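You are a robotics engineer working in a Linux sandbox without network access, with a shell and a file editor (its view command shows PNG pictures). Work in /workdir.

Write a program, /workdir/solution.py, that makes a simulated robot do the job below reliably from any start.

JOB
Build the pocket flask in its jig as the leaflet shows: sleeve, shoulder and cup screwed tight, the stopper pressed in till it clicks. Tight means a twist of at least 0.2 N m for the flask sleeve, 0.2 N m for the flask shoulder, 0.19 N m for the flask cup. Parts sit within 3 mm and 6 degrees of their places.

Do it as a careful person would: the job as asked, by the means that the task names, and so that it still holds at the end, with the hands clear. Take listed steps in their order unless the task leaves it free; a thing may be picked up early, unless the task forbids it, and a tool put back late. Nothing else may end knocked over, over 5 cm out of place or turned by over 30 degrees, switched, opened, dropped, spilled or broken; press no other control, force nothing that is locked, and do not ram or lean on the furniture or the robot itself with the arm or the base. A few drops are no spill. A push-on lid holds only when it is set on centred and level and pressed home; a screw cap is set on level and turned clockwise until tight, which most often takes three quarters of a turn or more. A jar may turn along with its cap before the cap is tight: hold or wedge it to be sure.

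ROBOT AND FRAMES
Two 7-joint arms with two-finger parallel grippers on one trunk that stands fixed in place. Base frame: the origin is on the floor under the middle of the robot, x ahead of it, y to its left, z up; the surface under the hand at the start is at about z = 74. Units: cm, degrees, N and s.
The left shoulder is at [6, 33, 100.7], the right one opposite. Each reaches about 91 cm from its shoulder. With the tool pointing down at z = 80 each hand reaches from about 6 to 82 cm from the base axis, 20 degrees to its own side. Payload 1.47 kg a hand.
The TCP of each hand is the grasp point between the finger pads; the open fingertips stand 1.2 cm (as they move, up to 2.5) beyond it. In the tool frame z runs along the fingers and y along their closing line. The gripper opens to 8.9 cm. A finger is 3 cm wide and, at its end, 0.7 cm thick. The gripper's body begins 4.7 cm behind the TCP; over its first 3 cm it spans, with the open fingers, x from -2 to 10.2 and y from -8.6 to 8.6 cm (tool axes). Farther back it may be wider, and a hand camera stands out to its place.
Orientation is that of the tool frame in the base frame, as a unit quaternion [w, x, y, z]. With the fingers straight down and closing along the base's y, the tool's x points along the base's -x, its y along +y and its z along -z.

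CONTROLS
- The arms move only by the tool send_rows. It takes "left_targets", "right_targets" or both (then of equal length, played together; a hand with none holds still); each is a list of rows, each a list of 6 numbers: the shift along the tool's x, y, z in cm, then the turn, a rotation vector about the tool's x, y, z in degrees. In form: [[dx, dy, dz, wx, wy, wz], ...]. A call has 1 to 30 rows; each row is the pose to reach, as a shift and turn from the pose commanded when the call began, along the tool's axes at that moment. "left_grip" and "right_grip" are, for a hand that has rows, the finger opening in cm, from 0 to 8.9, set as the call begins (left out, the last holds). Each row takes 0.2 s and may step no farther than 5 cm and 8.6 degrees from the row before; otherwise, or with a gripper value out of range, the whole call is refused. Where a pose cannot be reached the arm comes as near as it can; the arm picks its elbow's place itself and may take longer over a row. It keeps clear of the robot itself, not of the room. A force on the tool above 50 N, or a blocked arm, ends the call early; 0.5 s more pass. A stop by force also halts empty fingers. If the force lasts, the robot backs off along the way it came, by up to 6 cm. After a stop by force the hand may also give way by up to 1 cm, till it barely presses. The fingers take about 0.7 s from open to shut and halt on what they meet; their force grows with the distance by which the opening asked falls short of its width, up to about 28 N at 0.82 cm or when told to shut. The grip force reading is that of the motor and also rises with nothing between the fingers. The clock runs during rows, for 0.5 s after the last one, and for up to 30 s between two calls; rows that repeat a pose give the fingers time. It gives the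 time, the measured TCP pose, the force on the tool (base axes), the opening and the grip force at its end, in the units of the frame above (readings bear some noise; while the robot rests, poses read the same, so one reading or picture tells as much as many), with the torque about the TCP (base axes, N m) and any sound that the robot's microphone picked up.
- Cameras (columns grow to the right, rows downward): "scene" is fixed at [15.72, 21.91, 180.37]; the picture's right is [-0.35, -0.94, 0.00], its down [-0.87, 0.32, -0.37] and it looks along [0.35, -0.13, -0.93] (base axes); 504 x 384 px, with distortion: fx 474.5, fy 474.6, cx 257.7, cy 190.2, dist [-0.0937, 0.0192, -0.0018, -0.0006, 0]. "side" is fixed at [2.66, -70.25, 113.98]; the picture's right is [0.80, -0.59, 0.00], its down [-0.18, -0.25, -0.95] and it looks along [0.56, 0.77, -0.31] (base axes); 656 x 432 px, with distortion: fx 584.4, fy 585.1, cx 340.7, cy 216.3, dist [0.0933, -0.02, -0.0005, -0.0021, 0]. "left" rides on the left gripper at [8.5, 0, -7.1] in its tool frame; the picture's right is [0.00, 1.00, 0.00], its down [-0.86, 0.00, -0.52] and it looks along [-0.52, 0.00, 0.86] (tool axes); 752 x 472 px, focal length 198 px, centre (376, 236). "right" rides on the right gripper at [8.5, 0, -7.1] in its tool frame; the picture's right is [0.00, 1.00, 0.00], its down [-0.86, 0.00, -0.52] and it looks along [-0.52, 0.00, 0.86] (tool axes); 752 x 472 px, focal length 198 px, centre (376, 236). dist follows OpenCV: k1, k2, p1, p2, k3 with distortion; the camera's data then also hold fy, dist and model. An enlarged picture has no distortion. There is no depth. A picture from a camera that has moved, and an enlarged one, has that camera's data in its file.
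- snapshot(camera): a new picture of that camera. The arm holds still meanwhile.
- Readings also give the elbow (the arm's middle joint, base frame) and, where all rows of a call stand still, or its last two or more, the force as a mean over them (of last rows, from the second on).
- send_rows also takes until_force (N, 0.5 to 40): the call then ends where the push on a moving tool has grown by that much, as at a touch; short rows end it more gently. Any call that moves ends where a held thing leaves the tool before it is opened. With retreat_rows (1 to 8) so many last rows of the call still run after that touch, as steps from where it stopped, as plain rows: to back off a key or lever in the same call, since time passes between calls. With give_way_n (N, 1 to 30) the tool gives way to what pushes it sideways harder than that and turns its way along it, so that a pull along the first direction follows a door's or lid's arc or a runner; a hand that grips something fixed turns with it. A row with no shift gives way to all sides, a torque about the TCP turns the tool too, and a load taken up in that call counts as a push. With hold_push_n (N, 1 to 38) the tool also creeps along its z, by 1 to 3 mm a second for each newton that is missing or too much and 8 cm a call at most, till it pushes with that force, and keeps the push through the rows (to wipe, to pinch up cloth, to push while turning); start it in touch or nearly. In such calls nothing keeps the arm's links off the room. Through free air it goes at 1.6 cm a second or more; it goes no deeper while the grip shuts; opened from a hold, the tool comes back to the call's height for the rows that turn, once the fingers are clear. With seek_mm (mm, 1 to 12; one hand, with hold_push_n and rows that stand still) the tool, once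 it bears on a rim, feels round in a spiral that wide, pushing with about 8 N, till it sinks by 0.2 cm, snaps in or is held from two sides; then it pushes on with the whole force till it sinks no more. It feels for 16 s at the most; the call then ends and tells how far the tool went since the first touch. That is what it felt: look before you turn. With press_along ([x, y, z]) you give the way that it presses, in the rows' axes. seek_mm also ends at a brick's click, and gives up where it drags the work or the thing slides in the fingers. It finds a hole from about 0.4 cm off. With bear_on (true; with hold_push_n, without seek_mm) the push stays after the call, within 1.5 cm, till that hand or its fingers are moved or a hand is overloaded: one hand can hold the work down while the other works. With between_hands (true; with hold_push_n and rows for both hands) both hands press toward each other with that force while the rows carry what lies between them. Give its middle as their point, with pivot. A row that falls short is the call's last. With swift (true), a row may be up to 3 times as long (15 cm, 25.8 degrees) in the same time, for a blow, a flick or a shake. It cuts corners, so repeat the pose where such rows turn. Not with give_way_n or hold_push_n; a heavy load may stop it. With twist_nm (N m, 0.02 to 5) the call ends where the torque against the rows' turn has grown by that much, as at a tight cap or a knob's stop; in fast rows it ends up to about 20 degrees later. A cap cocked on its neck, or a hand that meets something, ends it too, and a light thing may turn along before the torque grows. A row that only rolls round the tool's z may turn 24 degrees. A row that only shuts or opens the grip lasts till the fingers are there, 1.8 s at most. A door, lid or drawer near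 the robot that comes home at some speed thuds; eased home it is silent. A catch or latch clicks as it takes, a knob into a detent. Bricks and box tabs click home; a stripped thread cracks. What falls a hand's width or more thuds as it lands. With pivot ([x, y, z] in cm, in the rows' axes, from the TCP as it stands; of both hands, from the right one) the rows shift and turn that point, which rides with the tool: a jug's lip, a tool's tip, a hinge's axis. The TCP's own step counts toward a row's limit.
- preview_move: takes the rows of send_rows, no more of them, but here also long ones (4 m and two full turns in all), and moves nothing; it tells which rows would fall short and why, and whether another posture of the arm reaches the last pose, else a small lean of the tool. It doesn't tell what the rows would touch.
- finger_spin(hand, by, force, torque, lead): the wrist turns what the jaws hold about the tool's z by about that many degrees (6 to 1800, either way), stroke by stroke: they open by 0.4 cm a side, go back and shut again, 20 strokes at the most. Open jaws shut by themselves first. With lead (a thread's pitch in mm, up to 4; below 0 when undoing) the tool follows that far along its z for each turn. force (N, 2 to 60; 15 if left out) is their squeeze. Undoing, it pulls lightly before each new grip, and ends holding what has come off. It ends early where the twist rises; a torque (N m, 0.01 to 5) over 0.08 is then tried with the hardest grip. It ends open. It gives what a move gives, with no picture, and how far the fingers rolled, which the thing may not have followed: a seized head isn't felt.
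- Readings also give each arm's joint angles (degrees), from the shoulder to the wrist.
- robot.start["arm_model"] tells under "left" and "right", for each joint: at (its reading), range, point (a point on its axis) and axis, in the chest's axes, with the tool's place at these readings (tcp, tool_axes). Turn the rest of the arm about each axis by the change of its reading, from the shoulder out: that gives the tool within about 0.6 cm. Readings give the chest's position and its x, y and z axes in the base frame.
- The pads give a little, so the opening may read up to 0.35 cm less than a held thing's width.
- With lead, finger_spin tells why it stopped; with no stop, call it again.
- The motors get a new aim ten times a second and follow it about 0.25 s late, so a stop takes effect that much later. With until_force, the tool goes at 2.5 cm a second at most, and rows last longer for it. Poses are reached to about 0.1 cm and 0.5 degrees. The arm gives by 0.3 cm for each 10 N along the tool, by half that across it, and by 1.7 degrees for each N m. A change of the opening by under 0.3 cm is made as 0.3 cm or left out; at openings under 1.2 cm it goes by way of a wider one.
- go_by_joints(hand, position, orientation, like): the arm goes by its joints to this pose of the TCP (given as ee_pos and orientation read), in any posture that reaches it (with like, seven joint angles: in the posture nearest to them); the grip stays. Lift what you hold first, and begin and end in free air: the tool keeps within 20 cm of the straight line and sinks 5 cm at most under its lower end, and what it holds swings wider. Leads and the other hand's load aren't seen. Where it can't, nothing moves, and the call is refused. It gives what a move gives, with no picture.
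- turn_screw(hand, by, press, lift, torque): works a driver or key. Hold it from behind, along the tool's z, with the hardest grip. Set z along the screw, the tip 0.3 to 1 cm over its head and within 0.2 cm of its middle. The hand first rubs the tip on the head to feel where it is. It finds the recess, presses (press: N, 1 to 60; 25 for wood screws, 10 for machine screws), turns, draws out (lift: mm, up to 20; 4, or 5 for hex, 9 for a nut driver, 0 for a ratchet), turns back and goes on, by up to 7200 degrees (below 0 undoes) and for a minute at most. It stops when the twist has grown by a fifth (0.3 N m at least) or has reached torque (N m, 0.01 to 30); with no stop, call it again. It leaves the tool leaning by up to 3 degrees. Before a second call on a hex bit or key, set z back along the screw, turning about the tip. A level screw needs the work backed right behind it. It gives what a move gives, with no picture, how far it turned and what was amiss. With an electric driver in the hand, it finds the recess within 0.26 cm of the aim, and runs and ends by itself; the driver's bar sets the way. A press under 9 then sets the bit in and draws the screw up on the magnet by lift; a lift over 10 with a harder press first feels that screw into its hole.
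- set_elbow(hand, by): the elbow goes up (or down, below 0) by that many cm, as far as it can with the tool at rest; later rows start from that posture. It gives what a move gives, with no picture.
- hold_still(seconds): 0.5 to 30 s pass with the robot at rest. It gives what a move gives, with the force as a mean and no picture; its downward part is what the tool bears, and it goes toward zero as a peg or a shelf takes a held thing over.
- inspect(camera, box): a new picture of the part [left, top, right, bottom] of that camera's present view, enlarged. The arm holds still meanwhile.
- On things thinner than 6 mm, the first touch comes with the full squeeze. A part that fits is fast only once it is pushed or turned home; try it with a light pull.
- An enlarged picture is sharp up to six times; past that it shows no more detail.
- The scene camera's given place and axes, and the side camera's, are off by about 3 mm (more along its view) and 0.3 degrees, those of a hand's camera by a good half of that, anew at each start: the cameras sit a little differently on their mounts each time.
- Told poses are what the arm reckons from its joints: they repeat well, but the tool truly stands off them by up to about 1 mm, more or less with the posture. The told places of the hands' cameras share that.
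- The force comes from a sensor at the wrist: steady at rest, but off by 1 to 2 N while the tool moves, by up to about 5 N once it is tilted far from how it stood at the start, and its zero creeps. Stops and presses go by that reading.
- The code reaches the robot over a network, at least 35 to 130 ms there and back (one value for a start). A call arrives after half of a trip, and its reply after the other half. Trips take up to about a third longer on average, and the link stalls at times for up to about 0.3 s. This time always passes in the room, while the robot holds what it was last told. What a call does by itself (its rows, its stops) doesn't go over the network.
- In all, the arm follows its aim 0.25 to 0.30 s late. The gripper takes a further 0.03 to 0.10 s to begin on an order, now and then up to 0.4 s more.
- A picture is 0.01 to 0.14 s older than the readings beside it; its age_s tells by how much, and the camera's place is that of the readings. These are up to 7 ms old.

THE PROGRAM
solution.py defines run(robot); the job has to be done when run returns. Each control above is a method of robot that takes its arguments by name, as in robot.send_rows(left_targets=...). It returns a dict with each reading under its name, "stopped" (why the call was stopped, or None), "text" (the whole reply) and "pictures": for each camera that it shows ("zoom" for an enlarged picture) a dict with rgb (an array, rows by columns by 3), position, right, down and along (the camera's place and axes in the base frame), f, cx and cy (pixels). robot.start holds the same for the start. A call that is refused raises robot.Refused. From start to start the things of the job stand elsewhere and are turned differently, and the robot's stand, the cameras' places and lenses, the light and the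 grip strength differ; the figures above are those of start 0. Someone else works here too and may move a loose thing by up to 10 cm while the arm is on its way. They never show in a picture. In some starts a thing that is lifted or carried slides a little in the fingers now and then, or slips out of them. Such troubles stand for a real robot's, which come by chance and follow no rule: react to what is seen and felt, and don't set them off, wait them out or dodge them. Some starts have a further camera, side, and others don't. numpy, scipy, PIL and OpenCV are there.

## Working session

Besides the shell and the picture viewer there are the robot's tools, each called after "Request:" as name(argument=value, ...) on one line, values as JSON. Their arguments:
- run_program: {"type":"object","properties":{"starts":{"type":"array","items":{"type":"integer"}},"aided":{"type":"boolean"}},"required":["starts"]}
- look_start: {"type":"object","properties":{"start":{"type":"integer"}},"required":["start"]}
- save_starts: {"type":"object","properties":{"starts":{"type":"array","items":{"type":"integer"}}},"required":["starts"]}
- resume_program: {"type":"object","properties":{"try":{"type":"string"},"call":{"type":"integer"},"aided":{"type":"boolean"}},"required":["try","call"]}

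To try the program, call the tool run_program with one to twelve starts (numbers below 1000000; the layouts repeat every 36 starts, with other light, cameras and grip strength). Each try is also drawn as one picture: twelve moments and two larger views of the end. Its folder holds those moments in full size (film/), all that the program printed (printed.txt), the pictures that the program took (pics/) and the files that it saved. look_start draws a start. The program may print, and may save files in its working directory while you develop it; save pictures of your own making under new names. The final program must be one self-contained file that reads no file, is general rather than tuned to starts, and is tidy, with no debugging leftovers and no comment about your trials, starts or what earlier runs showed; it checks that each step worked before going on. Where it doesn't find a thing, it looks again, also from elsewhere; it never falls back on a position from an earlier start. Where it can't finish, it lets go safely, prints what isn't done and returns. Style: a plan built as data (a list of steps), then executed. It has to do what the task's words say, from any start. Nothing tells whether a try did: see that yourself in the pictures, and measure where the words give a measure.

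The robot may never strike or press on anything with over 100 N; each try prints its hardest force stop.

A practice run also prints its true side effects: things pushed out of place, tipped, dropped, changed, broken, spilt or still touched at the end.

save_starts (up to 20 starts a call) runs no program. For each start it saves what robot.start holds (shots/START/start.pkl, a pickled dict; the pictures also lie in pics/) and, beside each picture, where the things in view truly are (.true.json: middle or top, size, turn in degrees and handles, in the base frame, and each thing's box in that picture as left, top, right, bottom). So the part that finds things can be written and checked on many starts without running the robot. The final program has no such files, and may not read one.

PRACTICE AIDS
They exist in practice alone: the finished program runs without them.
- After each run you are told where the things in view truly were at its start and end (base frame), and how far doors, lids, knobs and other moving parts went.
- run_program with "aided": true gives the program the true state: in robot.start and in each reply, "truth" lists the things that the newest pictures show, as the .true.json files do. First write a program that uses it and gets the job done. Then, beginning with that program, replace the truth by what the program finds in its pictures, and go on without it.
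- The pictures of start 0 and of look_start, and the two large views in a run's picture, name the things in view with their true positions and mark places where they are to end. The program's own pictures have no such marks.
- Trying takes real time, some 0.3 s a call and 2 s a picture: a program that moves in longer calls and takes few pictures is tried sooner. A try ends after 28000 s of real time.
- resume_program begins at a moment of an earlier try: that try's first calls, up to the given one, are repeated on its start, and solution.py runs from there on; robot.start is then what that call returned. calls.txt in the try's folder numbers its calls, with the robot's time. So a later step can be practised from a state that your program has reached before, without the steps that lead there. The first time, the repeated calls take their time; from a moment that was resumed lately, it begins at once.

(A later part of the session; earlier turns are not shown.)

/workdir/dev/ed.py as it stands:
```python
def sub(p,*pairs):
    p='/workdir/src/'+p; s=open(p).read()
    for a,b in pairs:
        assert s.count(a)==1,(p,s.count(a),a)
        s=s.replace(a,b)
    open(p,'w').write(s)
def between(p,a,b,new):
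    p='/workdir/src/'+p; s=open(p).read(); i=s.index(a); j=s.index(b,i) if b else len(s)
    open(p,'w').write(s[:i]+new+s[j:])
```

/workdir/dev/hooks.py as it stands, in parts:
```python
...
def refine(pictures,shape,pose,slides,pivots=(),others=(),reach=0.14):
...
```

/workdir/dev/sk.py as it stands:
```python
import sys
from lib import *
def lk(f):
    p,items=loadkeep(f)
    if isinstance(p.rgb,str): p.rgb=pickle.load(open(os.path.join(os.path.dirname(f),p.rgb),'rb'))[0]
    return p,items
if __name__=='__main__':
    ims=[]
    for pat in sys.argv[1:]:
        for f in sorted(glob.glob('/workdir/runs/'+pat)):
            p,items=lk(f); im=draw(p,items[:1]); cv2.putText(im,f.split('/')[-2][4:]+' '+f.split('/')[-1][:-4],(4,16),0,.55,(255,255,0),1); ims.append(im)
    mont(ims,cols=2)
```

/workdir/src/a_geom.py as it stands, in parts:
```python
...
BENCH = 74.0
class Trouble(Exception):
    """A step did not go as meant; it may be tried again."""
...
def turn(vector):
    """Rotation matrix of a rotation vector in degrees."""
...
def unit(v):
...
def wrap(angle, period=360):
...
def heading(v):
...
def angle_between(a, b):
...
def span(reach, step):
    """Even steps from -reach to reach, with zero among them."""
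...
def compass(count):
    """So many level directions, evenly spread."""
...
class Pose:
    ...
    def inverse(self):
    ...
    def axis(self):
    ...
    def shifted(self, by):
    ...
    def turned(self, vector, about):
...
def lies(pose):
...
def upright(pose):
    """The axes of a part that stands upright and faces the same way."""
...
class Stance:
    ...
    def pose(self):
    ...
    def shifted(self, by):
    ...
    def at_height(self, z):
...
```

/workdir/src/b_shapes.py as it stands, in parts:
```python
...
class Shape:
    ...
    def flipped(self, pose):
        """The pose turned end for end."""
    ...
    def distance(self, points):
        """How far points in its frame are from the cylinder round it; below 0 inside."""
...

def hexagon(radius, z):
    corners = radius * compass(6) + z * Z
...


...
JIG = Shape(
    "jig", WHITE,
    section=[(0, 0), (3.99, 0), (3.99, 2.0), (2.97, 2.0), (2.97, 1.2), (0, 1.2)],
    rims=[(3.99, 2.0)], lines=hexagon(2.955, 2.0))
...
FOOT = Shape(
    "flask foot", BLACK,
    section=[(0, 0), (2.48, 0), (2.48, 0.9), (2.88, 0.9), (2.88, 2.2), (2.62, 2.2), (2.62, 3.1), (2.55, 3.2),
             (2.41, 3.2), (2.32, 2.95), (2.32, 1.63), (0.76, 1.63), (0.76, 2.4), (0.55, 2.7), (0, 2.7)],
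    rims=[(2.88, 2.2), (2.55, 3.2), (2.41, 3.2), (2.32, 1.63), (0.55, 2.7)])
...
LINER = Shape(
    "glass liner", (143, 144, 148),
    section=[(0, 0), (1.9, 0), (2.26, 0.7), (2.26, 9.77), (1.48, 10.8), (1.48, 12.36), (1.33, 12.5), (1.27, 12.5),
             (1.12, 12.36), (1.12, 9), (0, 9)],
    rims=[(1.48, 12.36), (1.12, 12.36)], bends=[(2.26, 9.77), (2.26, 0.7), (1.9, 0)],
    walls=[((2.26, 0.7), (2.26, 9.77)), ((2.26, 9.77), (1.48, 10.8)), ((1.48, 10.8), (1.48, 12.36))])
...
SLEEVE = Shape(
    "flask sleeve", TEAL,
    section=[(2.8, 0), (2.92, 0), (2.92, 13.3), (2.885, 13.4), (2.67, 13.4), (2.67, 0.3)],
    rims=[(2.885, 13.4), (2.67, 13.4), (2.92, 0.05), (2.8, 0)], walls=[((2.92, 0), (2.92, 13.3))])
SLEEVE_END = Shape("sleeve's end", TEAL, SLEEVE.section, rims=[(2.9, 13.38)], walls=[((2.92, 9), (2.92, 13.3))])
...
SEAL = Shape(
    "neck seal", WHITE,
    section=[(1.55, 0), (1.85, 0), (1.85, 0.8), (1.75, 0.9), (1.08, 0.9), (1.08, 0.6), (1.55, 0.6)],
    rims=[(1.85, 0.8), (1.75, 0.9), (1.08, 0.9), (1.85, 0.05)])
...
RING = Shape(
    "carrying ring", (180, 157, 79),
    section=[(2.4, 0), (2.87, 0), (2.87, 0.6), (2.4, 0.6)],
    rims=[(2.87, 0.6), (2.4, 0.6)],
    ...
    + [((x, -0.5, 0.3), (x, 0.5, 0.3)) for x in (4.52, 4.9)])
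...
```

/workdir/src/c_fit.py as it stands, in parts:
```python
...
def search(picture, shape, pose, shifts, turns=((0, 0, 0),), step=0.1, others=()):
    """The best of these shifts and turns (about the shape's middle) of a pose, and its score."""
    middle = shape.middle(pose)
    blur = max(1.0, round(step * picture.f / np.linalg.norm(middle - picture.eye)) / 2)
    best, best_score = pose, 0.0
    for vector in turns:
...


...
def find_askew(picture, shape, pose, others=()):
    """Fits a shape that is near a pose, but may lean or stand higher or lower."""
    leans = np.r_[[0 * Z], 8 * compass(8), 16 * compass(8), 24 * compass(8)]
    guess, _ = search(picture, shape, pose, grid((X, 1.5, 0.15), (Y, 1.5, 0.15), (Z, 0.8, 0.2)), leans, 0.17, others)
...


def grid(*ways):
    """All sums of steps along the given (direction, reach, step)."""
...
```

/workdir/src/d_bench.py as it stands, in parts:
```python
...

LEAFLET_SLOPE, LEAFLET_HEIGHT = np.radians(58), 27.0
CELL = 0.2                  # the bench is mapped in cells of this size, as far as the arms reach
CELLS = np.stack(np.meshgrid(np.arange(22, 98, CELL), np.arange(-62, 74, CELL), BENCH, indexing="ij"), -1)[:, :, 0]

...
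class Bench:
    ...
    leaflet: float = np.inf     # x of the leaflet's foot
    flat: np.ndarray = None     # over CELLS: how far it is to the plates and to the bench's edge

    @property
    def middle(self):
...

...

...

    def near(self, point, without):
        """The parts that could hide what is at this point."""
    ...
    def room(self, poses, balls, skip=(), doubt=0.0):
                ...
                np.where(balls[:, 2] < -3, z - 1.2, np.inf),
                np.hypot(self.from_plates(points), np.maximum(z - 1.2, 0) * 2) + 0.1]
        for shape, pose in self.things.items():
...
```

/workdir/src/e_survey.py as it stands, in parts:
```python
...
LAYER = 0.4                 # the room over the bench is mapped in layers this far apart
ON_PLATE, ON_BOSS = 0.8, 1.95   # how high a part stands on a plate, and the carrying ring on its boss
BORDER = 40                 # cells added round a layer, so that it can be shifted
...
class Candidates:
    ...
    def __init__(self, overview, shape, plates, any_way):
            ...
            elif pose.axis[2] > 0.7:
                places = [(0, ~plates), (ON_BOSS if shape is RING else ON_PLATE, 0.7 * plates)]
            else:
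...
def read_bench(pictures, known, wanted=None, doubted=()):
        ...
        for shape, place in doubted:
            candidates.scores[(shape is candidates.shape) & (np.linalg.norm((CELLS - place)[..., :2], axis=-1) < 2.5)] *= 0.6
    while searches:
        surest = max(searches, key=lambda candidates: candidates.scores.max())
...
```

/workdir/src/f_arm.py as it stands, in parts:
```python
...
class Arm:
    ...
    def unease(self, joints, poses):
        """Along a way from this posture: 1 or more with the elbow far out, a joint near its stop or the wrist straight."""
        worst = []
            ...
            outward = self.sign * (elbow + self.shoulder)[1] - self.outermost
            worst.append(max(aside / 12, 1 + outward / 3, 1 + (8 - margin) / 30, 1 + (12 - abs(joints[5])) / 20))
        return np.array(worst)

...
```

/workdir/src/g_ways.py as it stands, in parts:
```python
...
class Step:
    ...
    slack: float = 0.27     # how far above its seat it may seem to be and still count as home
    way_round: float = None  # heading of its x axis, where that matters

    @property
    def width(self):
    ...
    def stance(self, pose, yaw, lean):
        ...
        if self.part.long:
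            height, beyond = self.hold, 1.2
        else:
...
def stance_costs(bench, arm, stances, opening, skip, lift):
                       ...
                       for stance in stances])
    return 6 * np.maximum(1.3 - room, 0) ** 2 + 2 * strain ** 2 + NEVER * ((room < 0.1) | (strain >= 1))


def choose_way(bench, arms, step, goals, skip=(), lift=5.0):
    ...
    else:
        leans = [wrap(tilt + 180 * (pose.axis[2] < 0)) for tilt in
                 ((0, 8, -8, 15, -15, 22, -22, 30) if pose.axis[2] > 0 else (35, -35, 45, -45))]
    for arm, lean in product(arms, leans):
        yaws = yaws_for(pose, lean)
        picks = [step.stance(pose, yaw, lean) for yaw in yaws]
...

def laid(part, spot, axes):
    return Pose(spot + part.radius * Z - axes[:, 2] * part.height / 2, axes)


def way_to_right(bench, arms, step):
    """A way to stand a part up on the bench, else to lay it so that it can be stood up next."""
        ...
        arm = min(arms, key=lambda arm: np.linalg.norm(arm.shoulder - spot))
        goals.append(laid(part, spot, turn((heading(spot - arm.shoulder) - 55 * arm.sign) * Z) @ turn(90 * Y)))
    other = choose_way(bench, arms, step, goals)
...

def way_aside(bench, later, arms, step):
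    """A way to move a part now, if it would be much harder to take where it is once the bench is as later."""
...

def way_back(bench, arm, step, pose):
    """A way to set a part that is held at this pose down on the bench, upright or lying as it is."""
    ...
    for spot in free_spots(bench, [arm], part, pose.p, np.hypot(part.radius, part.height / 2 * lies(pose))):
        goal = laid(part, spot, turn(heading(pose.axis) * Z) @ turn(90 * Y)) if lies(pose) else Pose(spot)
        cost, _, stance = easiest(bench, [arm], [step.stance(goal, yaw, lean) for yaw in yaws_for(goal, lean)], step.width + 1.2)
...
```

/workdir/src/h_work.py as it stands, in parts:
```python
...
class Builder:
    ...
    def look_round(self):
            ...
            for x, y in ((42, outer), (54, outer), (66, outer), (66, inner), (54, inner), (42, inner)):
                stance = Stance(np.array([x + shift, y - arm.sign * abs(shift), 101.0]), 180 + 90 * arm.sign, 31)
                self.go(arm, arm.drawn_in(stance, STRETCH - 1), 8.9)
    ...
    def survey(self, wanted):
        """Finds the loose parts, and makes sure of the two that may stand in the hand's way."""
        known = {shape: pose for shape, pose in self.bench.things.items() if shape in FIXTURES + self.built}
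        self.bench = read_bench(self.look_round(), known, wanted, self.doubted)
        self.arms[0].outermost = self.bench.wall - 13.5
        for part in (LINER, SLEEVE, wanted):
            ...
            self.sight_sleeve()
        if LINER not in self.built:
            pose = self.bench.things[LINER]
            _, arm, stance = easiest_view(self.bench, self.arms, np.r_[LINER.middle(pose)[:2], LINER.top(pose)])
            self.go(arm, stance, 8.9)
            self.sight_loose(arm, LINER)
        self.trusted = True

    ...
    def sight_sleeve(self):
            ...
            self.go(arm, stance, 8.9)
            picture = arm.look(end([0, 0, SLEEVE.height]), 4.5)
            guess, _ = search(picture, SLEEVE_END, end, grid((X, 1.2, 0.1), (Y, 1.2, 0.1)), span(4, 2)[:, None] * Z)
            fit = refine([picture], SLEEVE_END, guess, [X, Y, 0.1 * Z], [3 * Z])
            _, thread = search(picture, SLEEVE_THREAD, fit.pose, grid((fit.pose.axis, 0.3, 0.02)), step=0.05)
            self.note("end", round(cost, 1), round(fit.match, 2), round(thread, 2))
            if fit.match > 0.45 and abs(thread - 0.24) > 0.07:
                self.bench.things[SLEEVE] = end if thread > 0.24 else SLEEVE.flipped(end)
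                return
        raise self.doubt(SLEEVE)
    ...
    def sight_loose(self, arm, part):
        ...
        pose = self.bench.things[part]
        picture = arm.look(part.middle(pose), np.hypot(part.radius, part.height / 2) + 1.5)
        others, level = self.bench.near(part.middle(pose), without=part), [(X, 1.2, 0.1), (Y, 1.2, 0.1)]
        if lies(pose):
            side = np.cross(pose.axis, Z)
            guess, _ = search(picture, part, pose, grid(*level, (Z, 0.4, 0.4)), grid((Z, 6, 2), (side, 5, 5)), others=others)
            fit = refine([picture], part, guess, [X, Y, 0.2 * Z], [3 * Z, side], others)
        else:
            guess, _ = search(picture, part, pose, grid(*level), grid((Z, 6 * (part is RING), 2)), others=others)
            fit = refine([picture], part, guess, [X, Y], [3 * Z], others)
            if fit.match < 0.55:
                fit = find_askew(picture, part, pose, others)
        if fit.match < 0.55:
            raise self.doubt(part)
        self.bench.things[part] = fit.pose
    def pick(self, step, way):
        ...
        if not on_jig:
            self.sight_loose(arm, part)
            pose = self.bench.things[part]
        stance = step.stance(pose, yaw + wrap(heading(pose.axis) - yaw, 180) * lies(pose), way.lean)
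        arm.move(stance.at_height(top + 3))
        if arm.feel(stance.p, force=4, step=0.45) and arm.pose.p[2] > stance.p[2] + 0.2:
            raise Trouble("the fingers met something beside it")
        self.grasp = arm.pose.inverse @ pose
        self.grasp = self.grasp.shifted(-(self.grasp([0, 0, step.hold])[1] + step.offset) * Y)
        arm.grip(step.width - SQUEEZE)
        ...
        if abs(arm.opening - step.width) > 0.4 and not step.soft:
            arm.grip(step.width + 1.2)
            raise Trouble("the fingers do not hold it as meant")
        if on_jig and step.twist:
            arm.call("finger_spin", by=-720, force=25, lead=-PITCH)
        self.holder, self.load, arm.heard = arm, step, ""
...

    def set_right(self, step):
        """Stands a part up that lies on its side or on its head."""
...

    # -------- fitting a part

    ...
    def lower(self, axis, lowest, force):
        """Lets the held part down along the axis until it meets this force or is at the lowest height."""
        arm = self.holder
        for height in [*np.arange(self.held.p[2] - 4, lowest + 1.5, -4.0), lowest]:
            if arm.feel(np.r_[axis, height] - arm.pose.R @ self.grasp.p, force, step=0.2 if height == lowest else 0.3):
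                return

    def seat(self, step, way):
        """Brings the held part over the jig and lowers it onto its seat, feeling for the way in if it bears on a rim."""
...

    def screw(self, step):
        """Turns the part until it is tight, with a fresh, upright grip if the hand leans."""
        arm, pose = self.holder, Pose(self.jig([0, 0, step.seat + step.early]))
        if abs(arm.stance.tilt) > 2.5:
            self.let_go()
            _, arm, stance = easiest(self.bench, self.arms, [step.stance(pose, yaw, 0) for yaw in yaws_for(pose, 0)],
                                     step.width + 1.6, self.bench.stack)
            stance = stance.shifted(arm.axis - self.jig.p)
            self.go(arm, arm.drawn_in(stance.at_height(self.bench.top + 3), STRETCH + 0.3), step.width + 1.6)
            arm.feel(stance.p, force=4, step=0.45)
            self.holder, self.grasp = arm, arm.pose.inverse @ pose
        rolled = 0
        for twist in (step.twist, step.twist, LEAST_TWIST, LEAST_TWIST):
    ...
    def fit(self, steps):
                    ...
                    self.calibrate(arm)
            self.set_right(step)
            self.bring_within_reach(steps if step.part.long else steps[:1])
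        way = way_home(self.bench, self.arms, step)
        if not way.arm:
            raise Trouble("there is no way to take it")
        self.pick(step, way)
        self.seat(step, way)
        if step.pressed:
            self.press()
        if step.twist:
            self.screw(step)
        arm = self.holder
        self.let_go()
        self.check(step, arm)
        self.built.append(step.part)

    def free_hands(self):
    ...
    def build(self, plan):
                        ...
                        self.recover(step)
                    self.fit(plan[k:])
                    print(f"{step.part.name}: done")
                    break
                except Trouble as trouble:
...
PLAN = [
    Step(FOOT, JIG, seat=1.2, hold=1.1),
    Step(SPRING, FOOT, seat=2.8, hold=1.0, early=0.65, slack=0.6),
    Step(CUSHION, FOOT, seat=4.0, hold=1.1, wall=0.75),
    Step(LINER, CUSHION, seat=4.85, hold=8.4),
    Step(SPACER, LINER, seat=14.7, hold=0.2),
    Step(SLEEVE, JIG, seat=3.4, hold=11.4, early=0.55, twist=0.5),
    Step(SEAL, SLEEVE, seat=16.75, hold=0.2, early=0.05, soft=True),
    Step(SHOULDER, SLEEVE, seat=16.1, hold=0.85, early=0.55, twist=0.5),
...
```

View /workdir/m.png

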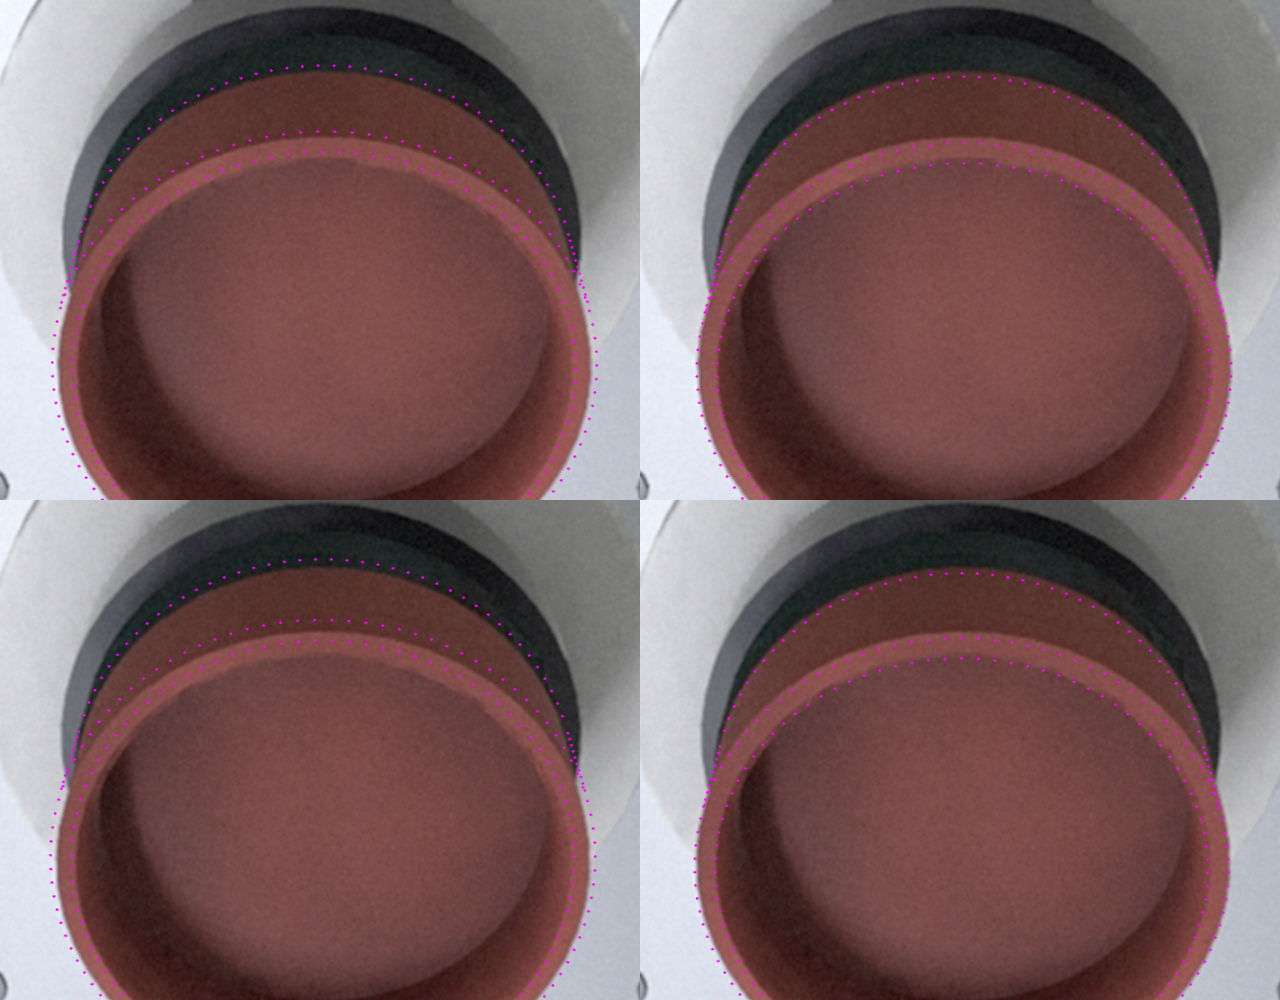

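```bash
cd /workdir/dev; python3 - <<'E'
from sk import *
import lib
f=glob.glob('/workdir/runs/019_start73/k022*')[0]; p,items=lk(f); S,pose=items[0]
home=Pose(np.array([66.494,4.028,78]))
_ls=lib.least_squares
def ls(fn,x,**k):
    r=_ls(fn,x,**k); a=fn(x)[:-6]; b=fn(r.x)[:-6]; print(len(a),'before',np.percentile(a,[10,50,90]),'after',np.percentile(b,[10,50,90]),r.x,r.status,r.nfev); return r
lib.least_squares=ls
g,sc=search(p,S,home,grid((X, 0.3, 0.05), (Y, 0.3, 0.05), (Z, 0.45, 0.15)) + 0.3 * Z,step=0.05,others=items[1:]); print(g.p-home.p,sc)
for q in (g,home):
    ft=refine([p],S,q,[X,Y,Z],[5*X,5*Y,3*Z],items[1:]); print(ft.pose.p-home.p,ft.match)
pts,n=p.outline(S,g,items[1:]); uv=p.project(g(pts)); off=span(8,1)
for i in range(0,len(pts),25): print(pts[i].round(1),(p.edge_strength(uv[i]+off[None,:,None]*n[i],n[i][None,None],1.0)[0]*1000).astype(int))
E
```

```text
[0.   0.05 0.  ] 0.7593255439492322
271 before [-0.785  0.041  0.681] after [-0.491  0.001  0.428] [ 0.017  0.009  0.001  0.005 -0.026  0.022] 2 7
271 before [-0.64  -0.002  0.655] after [-0.618  0.021  0.568] [ 0.017  0.007 -0.005 -0.019 -0.011 -0.095] 2 9
267 before [-0.986  0.022  0.912] after [-0.902 -0.001  0.895] [ 0.018  0.164  0.261 -0.058 -0.014  3.737] 2 51
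119 before [-3.56  -2.787  2.496] after [-0.917  0.044  4.054] [ 0.016  0.153  0.221 -0.24  -0.073  0.681] 2 25
[0.023 0.18  0.221] 0.34558823529411764
270 before [-1.281  0.003  1.838] after [-0.544 -0.003  0.499] [ 0.017  0.053 -0.006 -0.006 -0.043  0.051] 2 10
271 before [-0.612  0.013  0.738] after [-0.649  0.03   0.624] [ 0.017  0.057 -0.005 -0.02  -0.01  -0.184] 2 10
269 before [-1.03  -0.     0.897] after [-0.962 -0.001  0.913] [ 0.018  0.215  0.263 -0.057 -0.016  3.662] 2 23
118 before [-3.515 -2.641  2.603] after [-1.366  0.093  3.775] [ 0.015  0.194  0.202 -0.33  -0.109  0.794] 2 25
[0.026 0.162 0.202] 0.34558823529411764
[2.6 0.  2.2] [  0   0   0   0  14  72 185 305 324 214  82  17   0   0   5   4  39]
[0.3 2.6 2.2] [  9  15   3   0  21  65 145 185 128  45   1   0   5   0   0   0   0]
[-2.5  0.6  2.2] [  2   7   0   0   2   0  16 127 308 434 376 183  45   9   0   0   0]
[-0.9 -2.4  2.2] [  0   0   0   1  34  98 184 232 193 104  42  10   0  20 107 201 251]
[ 2.3 -1.2  2.2] [  0   0   1   0   2  48 148 274 341 264 113  23  12  24  32  55  84]
[1.2 2.1 2.2] [ 0  1  0  0  0  0  3 20 44 66 78 67 19  0  0  3  0]
[-2.1  1.2  2.2] [ 11   0   1   0   1   1  16  80 141 148 128 158 212 170  67   5   0]
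[-1.2 -2.1  2.2] [201 141  53   6   0   5  61 163 253 257 132  28  13  28  36  26  12]
[ 2.1 -1.2  2.2] [274 152  54  11   2  13  65 124 125  92  50  22  14  18  23  27  24]
[0.6 2.5 0.6] [  0   0   5  15   3  51 135 188 159  74  15  10   0   0   0   0   0]
[-2.4  0.9  0.6] [  7   3   1  13  86 232 325 196  61 120  63  12  24   6   0   0   4]
```

```bash
cd /workdir/dev; python3 - <<'E'
from ed import *
sub('c_fit.py',
("""    middle = shape.middle(pose)

    def moved(x):""","""    if not shape.lines:
        pivots = pivots - np.outer(pivots @ unit(pose.axis), unit(pose.axis))    # a turn about its axis does not show
    middle = shape.middle(pose)

    def moved(x):"""),
("""def grid(*ways):""",'''def find_lying(picture, shape, pose, either_way, others=()):
    """Fits a shape that lies near a pose, perhaps with one end propped up."""
    side = unit(np.cross(pose.axis, Z))
    level = laid(shape, np.r_[shape.middle(pose)[:2], BENCH], heading(pose.axis))
    starts = [way.turned(pitch * side, shape.middle(level)).shifted(np.radians(abs(pitch)) * shape.height / 2 * Z)
              for way in [level, shape.flipped(level)][:1 + either_way] for pitch in (0, 5, -5)]
    shifts = grid((level.axis, 3, 0.2), (side, 1.4, 0.14))
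    guess, _ = max((search(picture, shape, start, shifts, grid((Z, 12, 3)), 0.2, others) for start in starts),
                   key=lambda found: found[1])
    guess, _ = search(picture, shape, guess, grid((level.axis, 0.3, 0.1), (side, 0.2, 0.05)), grid((Z, 2, 1)), 0.1, others)
    return refine([picture], shape, guess, [X, Y, 0.03 * Z], [3 * Z, 0.3 * side], others)


def grid(*ways):'''))
sub('b_shapes.py',
("""def hexagon(radius, z):""",'''def laid(shape, spot, toward):
    """The pose of a shape that lies on its side over a spot, with its top toward this heading."""
    axes = turn(toward * Z) @ turn(90 * Y)
    return Pose(spot + shape.radius * Z - axes[:, 2] * shape.height / 2, axes)


def hexagon(radius, z):'''))
sub('g_ways.py',
("""def laid(part, spot, axes):
    return Pose(spot + part.radius * Z - axes[:, 2] * part.height / 2, axes)


""",""),
("laid(part, spot, turn((heading(spot - arm.shoulder) - 55 * arm.sign) * Z) @ turn(90 * Y))","laid(part, spot, heading(spot - arm.shoulder) - 55 * arm.sign)"),
("laid(part, spot, turn(heading(pose.axis) * Z) @ turn(90 * Y))","laid(part, spot, heading(pose.axis))"))
E
cat > l2.py <<'E'
from sk import *
rng=np.random.default_rng(0)
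for f in sorted(glob.glob('/workdir/runs/019_start*/k*sight_loose*')):
    p,items=lk(f); n=int(f.split('/')[-1][5:8]); S,pose=items[0]
    if not lies(pose): continue
    if S is LINER:
        c,h=((58.3,14.9),185) if '101' in f else ((73.6,5.7),311) if n>59 else ((73.1,5.6),304)
        true=laid(LINER,np.r_[c,74],h)
    else: true=pose
    start=true.turned(rng.uniform(-6,6)*Z,S.middle(true)).shifted(true.axis*rng.uniform(-2.5,2.5)*(S is LINER)+np.r_[rng.uniform(-.5,.5,2),0])
    t=time.time(); ft=find_lying(p,S,start,S is LINER,items[1:])
    print(f.split('/')[-2][9:],n,S.name[-6:],'m%.2f %s %.0f %.0f'%(ft.match,(S.middle(ft.pose)-S.middle(true)).round(1),wrap(heading(ft.pose.axis)-heading(true.axis)),np.degrees(np.arcsin(ft.pose.axis[2]))),'%.1fs'%(time.time()-t))
E
python3 l2.py
```

```text
101 39  liner m0.71 [ 0.1 -0.1 -0. ] 0 1 0.9s
101 77  liner m0.71 [ 0.1 -0.1  0. ] 0 1 0.7s
101 114  liner m0.49 [ 0.  -0.3  0. ] 3 1 0.8s
101 152  liner m0.60 [ 0.  -0.1 -0. ] -0 0 1.0s
101 193  liner m0.78 [ 0.1 -0.1  0. ] 0 2 0.8s
101 233  liner m0.60 [ 0.  -0.4 -0.1] 0 0 0.8s
105 37  liner m0.56 [ 0.2 -0.3  0.1] 0 -1 0.9s
105 112  liner m0.60 [ 0.1 -0.1 -0. ] -0 -0 1.0s
105 149  liner m0.75 [ 0.  -0.1 -0.2] -1 2 0.9s
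105 186  liner m0.73 [ 0.1 -0.2 -0.1] -0 0 0.9s
105 223  liner m0.69 [ 0.1 -0.2 -0.1] -1 1 0.9s
105 260  liner m0.70 [ 0.1 -0.2 -0.1] -0 0 0.9s
105 298  liner m0.76 [ 0.1 -0.1 -0.2] -1 2 0.9s
105 335  liner m0.77 [ 0.1 -0.1 -0.2] -1 2 0.9s
105 373  liner m0.70 [ 0.1 -0.2 -0.1] -1 1 1.0s
105 376  liner m0.56 [ 0.1 -0.2  0. ] -0 1 1.0s
73 231 sleeve m0.21 [ 0.8 -0.6  0.1] -6 -5 0.7s
73 265 sleeve m0.84 [0. 0. 0.] -0 -0 0.7s
74 410 sleeve m0.60 [ 1.2 -0.8 -0. ] 0 0 0.6s
74 488 sleeve m0.76 [-0. -0. -0.] -0 0 0.6s
74 501 sleeve m0.87 [-0.  0.  0.] -0 0 0.6s
84 264 sleeve m0.82 [0. 0. 0.] -0 -0 0.6s
```

```bash
cd /workdir/dev; python3 - <<'E'
from ed import *
sub('c_fit.py',
("leans = np.r_[[0 * Z], 8 * compass(8), 16 * compass(8), 24 * compass(8)]",
 "leans = np.concatenate([lean * compass(count) for lean, count in ((0, 1), (8, 8), (16, 8), (24, 12), (34, 16), (44, 16))])"))
sub('d_bench.py',
("""    flat: np.ndarray = None     # over CELLS: how far it is to the plates and to the bench's edge
""","""    flat: np.ndarray = None     # over CELLS: how far it is to the plates and to the bench's edge
    shunned: tuple = ()     # stances from which taking a part went wrong
"""),
("""    def near(self, point, without):""",'''    def without(self, part):
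        return replace(self, things={shape: pose for shape, pose in self.things.items() if shape is not part})

    def stands(self, part):
        return part in self.things and self.things[part].axis[2] > 0.7

    def near(self, point, without):'''),
("np.hypot(self.from_plates(points), np.maximum(z - 1.2, 0) * 2) + 0.1]","np.maximum(self.from_plates(points), 6 * (z - PLATE))]"),
("LEAFLET_SLOPE, LEAFLET_HEIGHT = np.radians(58), 27.0\n","LEAFLET_SLOPE, LEAFLET_HEIGHT = np.radians(58), 27.0\nPLATE = 0.8                 # the thickness of the plates under the jig and the stands\n"))
sub('e_survey.py',
("ON_PLATE, ON_BOSS = 0.8, 1.95   # how high a part stands on a plate, and the carrying ring on its boss","ON_BOSS = 1.95              # how high the carrying ring lies on its boss"),
("else ON_PLATE, 0.7","else PLATE, 0.7"),
("""            candidates.scores[(shape is candidates.shape) & (np.linalg.norm((CELLS - place)[..., :2], axis=-1) < 2.5)] *= 0.6
""","""            if shape is candidates.shape:
                candidates.scores[np.linalg.norm((CELLS - place)[..., :2], axis=-1) < 2 + shape.height / 2] *= 0.7
"""))
sub('f_arm.py',
('''"""Along a way from this posture: 1 or more with the elbow far out, a joint near its stop or the wrist straight."""''',
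 '''"""Along a way from this posture: 1 or more with the elbow far out, a joint near its stop or two joints in line."""'''),
("""            worst.append(max(aside / 12, 1 + outward / 3, 1 + (8 - margin) / 30, 1 + (12 - abs(joints[5])) / 20))
""","""            worst.append(max(aside / 12, 1 + outward / 3, 1 + (8 - margin) / 30, 1 + (12 - abs(joints[5])) / 20,
                             1 + (35 - np.hypot(joints[1], abs(joints[2]) - 90)) / 30))
"""))
sub('g_ways.py',
("""    way_round: float = None  # heading of its x axis, where that matters
""","""    way_round: float = None  # heading of its x axis, where that matters
    most_lean: float = 30   # with the hand leaning further, its camera would not see enough of it
"""),
("height, beyond = self.hold, 1.2","height, beyond = self.hold, 0.8"),
("""    return 6 * np.maximum(1.3 - room, 0) ** 2 + 2 * strain ** 2 + NEVER * ((room < 0.1) | (strain >= 1))
""","""    failures = np.array([sum(np.linalg.norm(stance.p - other.p) < 2 and abs(wrap(stance.yaw - other.yaw, 180)) < 25
                             for other in bench.shunned) for stance in stances])
    return 6 * np.maximum(1.3 - room, 0) ** 2 + 2 * strain ** 2 + 2 * failures + NEVER * ((room < 0.05) | (strain >= 1))
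"""),
("""    else:
        leans = [wrap(tilt + 180 * (pose.axis[2] < 0)) for tilt in
                 ((0, 8, -8, 15, -15, 22, -22, 30) if pose.axis[2] > 0 else (35, -35, 45, -45))]
""","""    elif pose.axis[2] > 0:
        leans = [lean for lean in (0, 8, -8, 15, -15, 22, -22, 30) if lean <= step.most_lean]
    else:
        leans = [145, -145, 135, -135]
"""))
between('g_ways.py','def way_aside(','def way_back(','''def spots_beside(bench, arms, part, margin=0.0):
    """Poses on the bench to which a part that stands may be moved."""
    pose = bench.things[part]
    return [Pose(spot, upright(pose)) for spot in free_spots(bench, arms, part, pose.p, part.radius + margin)]


def way_in_time(bench, arms, step, before):
    """The way home as it will be once the steps before are done, or a way to move the part now if that is easier."""
    later = bench.having({done.part: Pose(bench.things[JIG]([0, 0, done.seat])) for done in before})
    home = replace(way_home(later, arms, step), arm=None)
    if home.cost < 4:
        return home
    way = choose_way(bench, arms, step, [goal for goal in spots_beside(bench, arms, step.part)
                                         if way_home(later.having({step.part: goal}), arms, step).cost < 4])
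    return way if way.cost + 2 < home.cost else home


def in_the_way(bench, part, steps, plan_way):
    """The step of the neighbour without which plan_way(bench) would be much easier, or None."""
    middle = part.middle(bench.things[part])
    costs = [(plan_way(bench.without(step.part)).cost, step) for step in steps
             if step.part is not part and bench.stands(step.part)
             and step.part.distance(bench.things[step.part].inverse(middle)) < 10]
    cost, step = min(costs, key=lambda entry: entry[0], default=(NEVER, None))
    return step if cost + 4 < plan_way(bench).cost else None


''')
sub('h_work.py',
("""        self.bench = read_bench(self.look_round(), known, wanted, self.doubted)
""","""        self.bench = replace(read_bench(self.look_round(), known, wanted, self.doubted), shunned=self.bench.shunned)
"""),
('''"""Finds the loose parts, and makes sure of the two that may stand in the hand's way."""''','''"""Finds the loose parts, and looks closer at the long ones and at the wanted one if it has fallen over."""'''),
("""        if LINER not in self.built:
            pose = self.bench.things[LINER]
            _, arm, stance = easiest_view(self.bench, self.arms, np.r_[LINER.middle(pose)[:2], LINER.top(pose)])
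            self.go(arm, stance, 8.9)
            self.sight_loose(arm, LINER)
""","""        for part in [LINER] + [wanted] * (not wanted.long and not self.bench.stands(wanted)):
            if part not in self.built:
                pose = self.bench.things[part]
                _, arm, stance = easiest_view(self.bench, self.arms, np.r_[part.middle(pose)[:2], part.top(pose)])
                self.go(arm, stance, 8.9)
                self.sight_loose(arm, part)
"""),
("180 + 90 * arm.sign, 31)","180 + (90 if y == outer else 70) * arm.sign, 31)"),
("""            picture = arm.look(end([0, 0, SLEEVE.height]), 4.5)
            guess, _ = search(picture, SLEEVE_END, end, grid((X, 1.2, 0.1), (Y, 1.2, 0.1)), span(4, 2)[:, None] * Z)
""","""            picture = arm.look(end([0, 0, SLEEVE.height]), 5)
            guess, _ = search(picture, SLEEVE_END, end, grid((X, 2.4, 0.12), (Y, 2.4, 0.12)), grid((Z, 6, 2)), 0.12)
"""),
("""            if fit.match > 0.45 and abs(thread - 0.24) > 0.07:
                self.bench.things[SLEEVE] = end if thread > 0.24 else SLEEVE.flipped(end)
""","""            if fit.match > 0.55 and abs(thread - 0.3) > 0.05:
                self.bench.things[SLEEVE] = fit.pose if thread > 0.3 else SLEEVE.flipped(fit.pose)
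"""),
("""        picture = arm.look(part.middle(pose), np.hypot(part.radius, part.height / 2) + 1.5)
        others, level = self.bench.near(part.middle(pose), without=part), [(X, 1.2, 0.1), (Y, 1.2, 0.1)]
        if lies(pose):
            side = np.cross(pose.axis, Z)
            guess, _ = search(picture, part, pose, grid(*level, (Z, 0.4, 0.4)), grid((Z, 6, 2), (side, 5, 5)), others=others)
            fit = refine([picture], part, guess, [X, Y, 0.2 * Z], [3 * Z, side], others)
        else:
            guess, _ = search(picture, part, pose, grid(*level), grid((Z, 6 * (part is RING), 2)), others=others)
            fit = refine([picture], part, guess, [X, Y], [3 * Z], others)
            if fit.match < 0.55:
                fit = find_askew(picture, part, pose, others)
        if fit.match < 0.55:
""","""        picture = arm.look(part.middle(pose), np.hypot(part.radius, part.height / 2) + 1.5)
        others = self.bench.near(part.middle(pose), without=part)
        if lies(pose):
            fit = find_lying(picture, part, pose, part is not SLEEVE, others)
        else:
            guess, _ = search(picture, part, pose, grid((X, 1.2, 0.1), (Y, 1.2, 0.1)), grid((Z, 6 * (part is RING), 2)),
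                              others=others)
            fit = refine([picture], part, guess, [X, Y], [3 * Z], others)
            if fit.match < 0.55:
                fit = find_askew(picture, part, pose, others)
        if fit.match < (0.45 if part is LINER else 0.55):
"""),
("""            self.sight_loose(arm, part)
            pose = self.bench.things[part]
""","""            self.sight_loose(arm, part)
            if angle_between(self.bench.things[part].axis, pose.axis) > 30:
                raise Trouble("it lies otherwise than it seemed to")
            pose = self.bench.things[part]
"""),
("""        if arm.feel(stance.p, force=4, step=0.45) and arm.pose.p[2] > stance.p[2] + 0.2:
            raise Trouble("the fingers met something beside it")
""","""        if arm.feel(stance.p, force=4, step=0.45) and arm.pose.p[2] > stance.p[2] + 0.2:
            self.bench.shunned += (stance,)
            raise Trouble("the fingers met something beside it")
"""),
("""            arm.grip(step.width + 1.2)
            raise Trouble("the fingers do not hold it as meant")
""","""            arm.grip(step.width + 1.2)
            self.bench.shunned += (stance,)
            raise Trouble("the fingers do not hold it as meant")
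"""),
("""        arm.grip(step.width + 1.2)
        self.holder, self.bench""","""        if step.soft:
            arm.grip(step.width + 0.02)     # it springs back and slides down between the fingers
        arm.grip(step.width + 1.2)
        self.holder, self.bench"""),
("Step(FOOT, JIG, seat=1.2, hold=1.1),","Step(FOOT, JIG, seat=1.2, hold=1.1, most_lean=0),"),
("seat=4.85, hold=8.4","seat=4.85, hold=8.0"),("seat=3.4, hold=11.4","seat=3.4, hold=11.0"),
("Step(SEAL, SLEEVE, seat=16.75, hold=0.2, early=0.05, soft=True)","Step(SEAL, LINER, seat=16.75, hold=0.2, early=0.67, soft=True)"),
("""            self.set_right(step)
            self.bring_within_reach(steps if step.part.long else steps[:1])
        way = way_home(self.bench, self.arms, step)
        if not way.arm:
            raise Trouble("there is no way to take it")
        self.pick(step, way)
        self.seat(step, way)
        if step.pressed:
            self.press()
        if step.twist:
            self.screw(step)
        arm = self.holder
        self.let_go()
        self.check(step, arm)
        self.built.append(step.part)
""","""            self.set_right(steps)
            self.bring_within_reach(steps)
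        elif step.soft:
            return self.check(step, self.nudge(step))
        way = way_home(self.bench, self.arms, step)
        if not way.arm:
            raise Trouble("there is no way to take it")
        self.pick(step, way)
        self.seat(step, way)
        if step.pressed:
            self.press()
        if step.twist:
            self.screw(step)
        arm = self.holder
        self.let_go()
        self.check(step, arm)
"""),
("""                    self.fit(plan[k:])
""","""                    self.fit(plan[k:])
                    self.built.append(step.part)
"""),
("""        arm, pose = self.holder, Pose(self.jig([0, 0, step.seat + step.early]))
        if abs(arm.stance.tilt) > 2.5:
            self.let_go()
            _, arm, stance = easiest(self.bench, self.arms, [step.stance(pose, yaw, 0) for yaw in yaws_for(pose, 0)],
                                     step.width + 1.6, self.bench.stack)
            stance = stance.shifted(arm.axis - self.jig.p)
            self.go(arm, arm.drawn_in(stance.at_height(self.bench.top + 3), STRETCH + 0.3), step.width + 1.6)
            arm.feel(stance.p, force=4, step=0.45)
            self.holder, self.grasp = arm, arm.pose.inverse @ pose
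""","""        arm = self.holder
        if abs(arm.stance.tilt) > 2.5:
            self.let_go()
            arm = self.reach_round(step, step.seat + step.early, range(0, 360, 10), step.width + 1.6)
            self.holder, self.grasp = arm, arm.pose.inverse @ Pose(arm.axis + (step.seat + step.early) * Z)
"""),
("""    def screw(self, step):""",'''    def reach_round(self, step, height, yaws, opening):
        """Sets the open fingers upright round the part that stands at this height on the jig; returns the arm."""
        stances = [step.stance(Pose(self.jig([0, 0, height])), yaw, 0) for yaw in yaws]
        _, arm, stance = easiest(self.bench, self.arms, stances, opening, self.bench.stack)
        stance = stance.shifted(arm.axis - self.jig.p)
        self.go(arm, arm.drawn_in(stance.at_height(self.bench.top + 3), STRETCH + 0.3), opening)
        arm.feel(stance.p, force=4, step=0.45)
        return arm

    def nudge(self, step):
        """Centres a soft part that sits askew, by shutting the fingers to its width from three sides."""
        for side in (0, 60, 120):
            arm = self.reach_round(step, step.seat, side + np.array([-10, 0, 10, 170, 180, 190]), step.width + 2.6)
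            for slack in (1.5, 0.7, 0.05, 1.5):
                arm.grip(step.width + slack)
            arm.move(arm.drawn_in(arm.stance.at_height(self.bench.top + 4.5), STRETCH + 0.3), step=1.5)
        return arm

    def screw(self, step):'''))
between('h_work.py','    def set_right(','    # -------- fitting a part','''    def carry(self, step, way):
        if way.arm:
            self.pick(step, way)
            self.put_down(way)

    def with_room(self, part, steps, plan_way):
        """The way that plan_way(bench) gives, if need be after moving a neighbour of the part away."""
        way = plan_way(self.bench)
        other = way.cost > 8 and in_the_way(self.bench, part, steps, plan_way)
        if not other:
            return way
        self.carry(other, choose_way(self.bench, self.arms, other, spots_beside(self.bench, self.arms, other.part, 4)))
        return plan_way(self.bench)

    def set_right(self, steps):
        """Stands the first step's part up if it lies on its side or on its head."""
        step = replace(steps[0], wall=0.0, soft=True) if steps[0].wall else steps[0]
        for _ in range(3):
            if not self.bench.stands(step.part):
                self.carry(step, self.with_room(step.part, steps, lambda bench: way_to_right(bench, self.arms, step)))
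        if not self.bench.stands(step.part):
            raise Trouble("there is no way to stand it up")

    def bring_within_reach(self, steps):
        """Moves the next part aside if it is hard to take, and before a tall one goes on, all that it would hinder."""
        for k, step in enumerate(steps if steps[0].part.long else steps[:1]):
            if self.bench.stands(step.part):
                self.carry(step, self.with_room(step.part, steps, lambda bench: way_in_time(bench, self.arms, step, steps[:k])))

''')
E
grep -n "y == outer" -B3 -A3 ../src/h_work.py; cd ..; dev/build.sh dev/e8.py; (timeout 560 python3 dev/mock.py 23 33 29 2>&1 | tail -5; grep "way\|TROUB" /tmp/mock/log.txt | cut -c1-120)
```

```text
80-        self.surveys += 1
81-        for arm, (outer, inner) in zip(self.arms, ((28, 4), (-26, 0))):
82-            for x, y in ((42, outer), (54, outer), (66, outer), (66, inner), (54, inner), (42, inner)):
83:                stance = Stance(np.array([x + shift, y - arm.sign * abs(shift), 101.0]), 180 + (90 if y == outer else 70) * arm.sign, 31)
84-                self.go(arm, arm.drawn_in(stance, STRETCH - 1), 8.9)
85-                pictures.append(arm.look())
86-        return pictures
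glass liner: there is no way to stand it up
glass liner: there is no way to stand it up
glass liner: there is no way to stand it up
Not done: glass liner, spacer ring, flask sleeve, neck seal, flask shoulder, carrying ring, flask stopper, inner beaker, flask cup
29 calls 223 rows 2459 swings 16 31s     gap 2.9(liner:ask/travel) END
 [51 0s] way flask foot right [  0.645   0.    100.    100.   ] [66.45 -1.   75.2 ]
 [69 0s] way foot spring right [  3.256  15.    190.    190.   ] [66.45 -1.   76.8 ]
 [85 0s] way liner cushion left [  0.605   0.    140.    140.   ] [66.45 -1.   78.  ]
 [103 0s] TROUBLE glass liner there is no way to stand it up
 [138 0s] TROUBLE glass liner there is no way to stand it up
 [174 0s] TROUBLE glass liner there is no way to stand it up
 [209 0s] TROUBLE glass liner there is no way to stand it up
 [245 0s] TROUBLE glass liner there is no way to stand it up
 [281 0s] TROUBLE glass liner there is no way to stand it up
 [317 0s] TROUBLE glass liner there is no way to stand it up
 [353 0s] TROUBLE glass liner there is no way to stand it up
```

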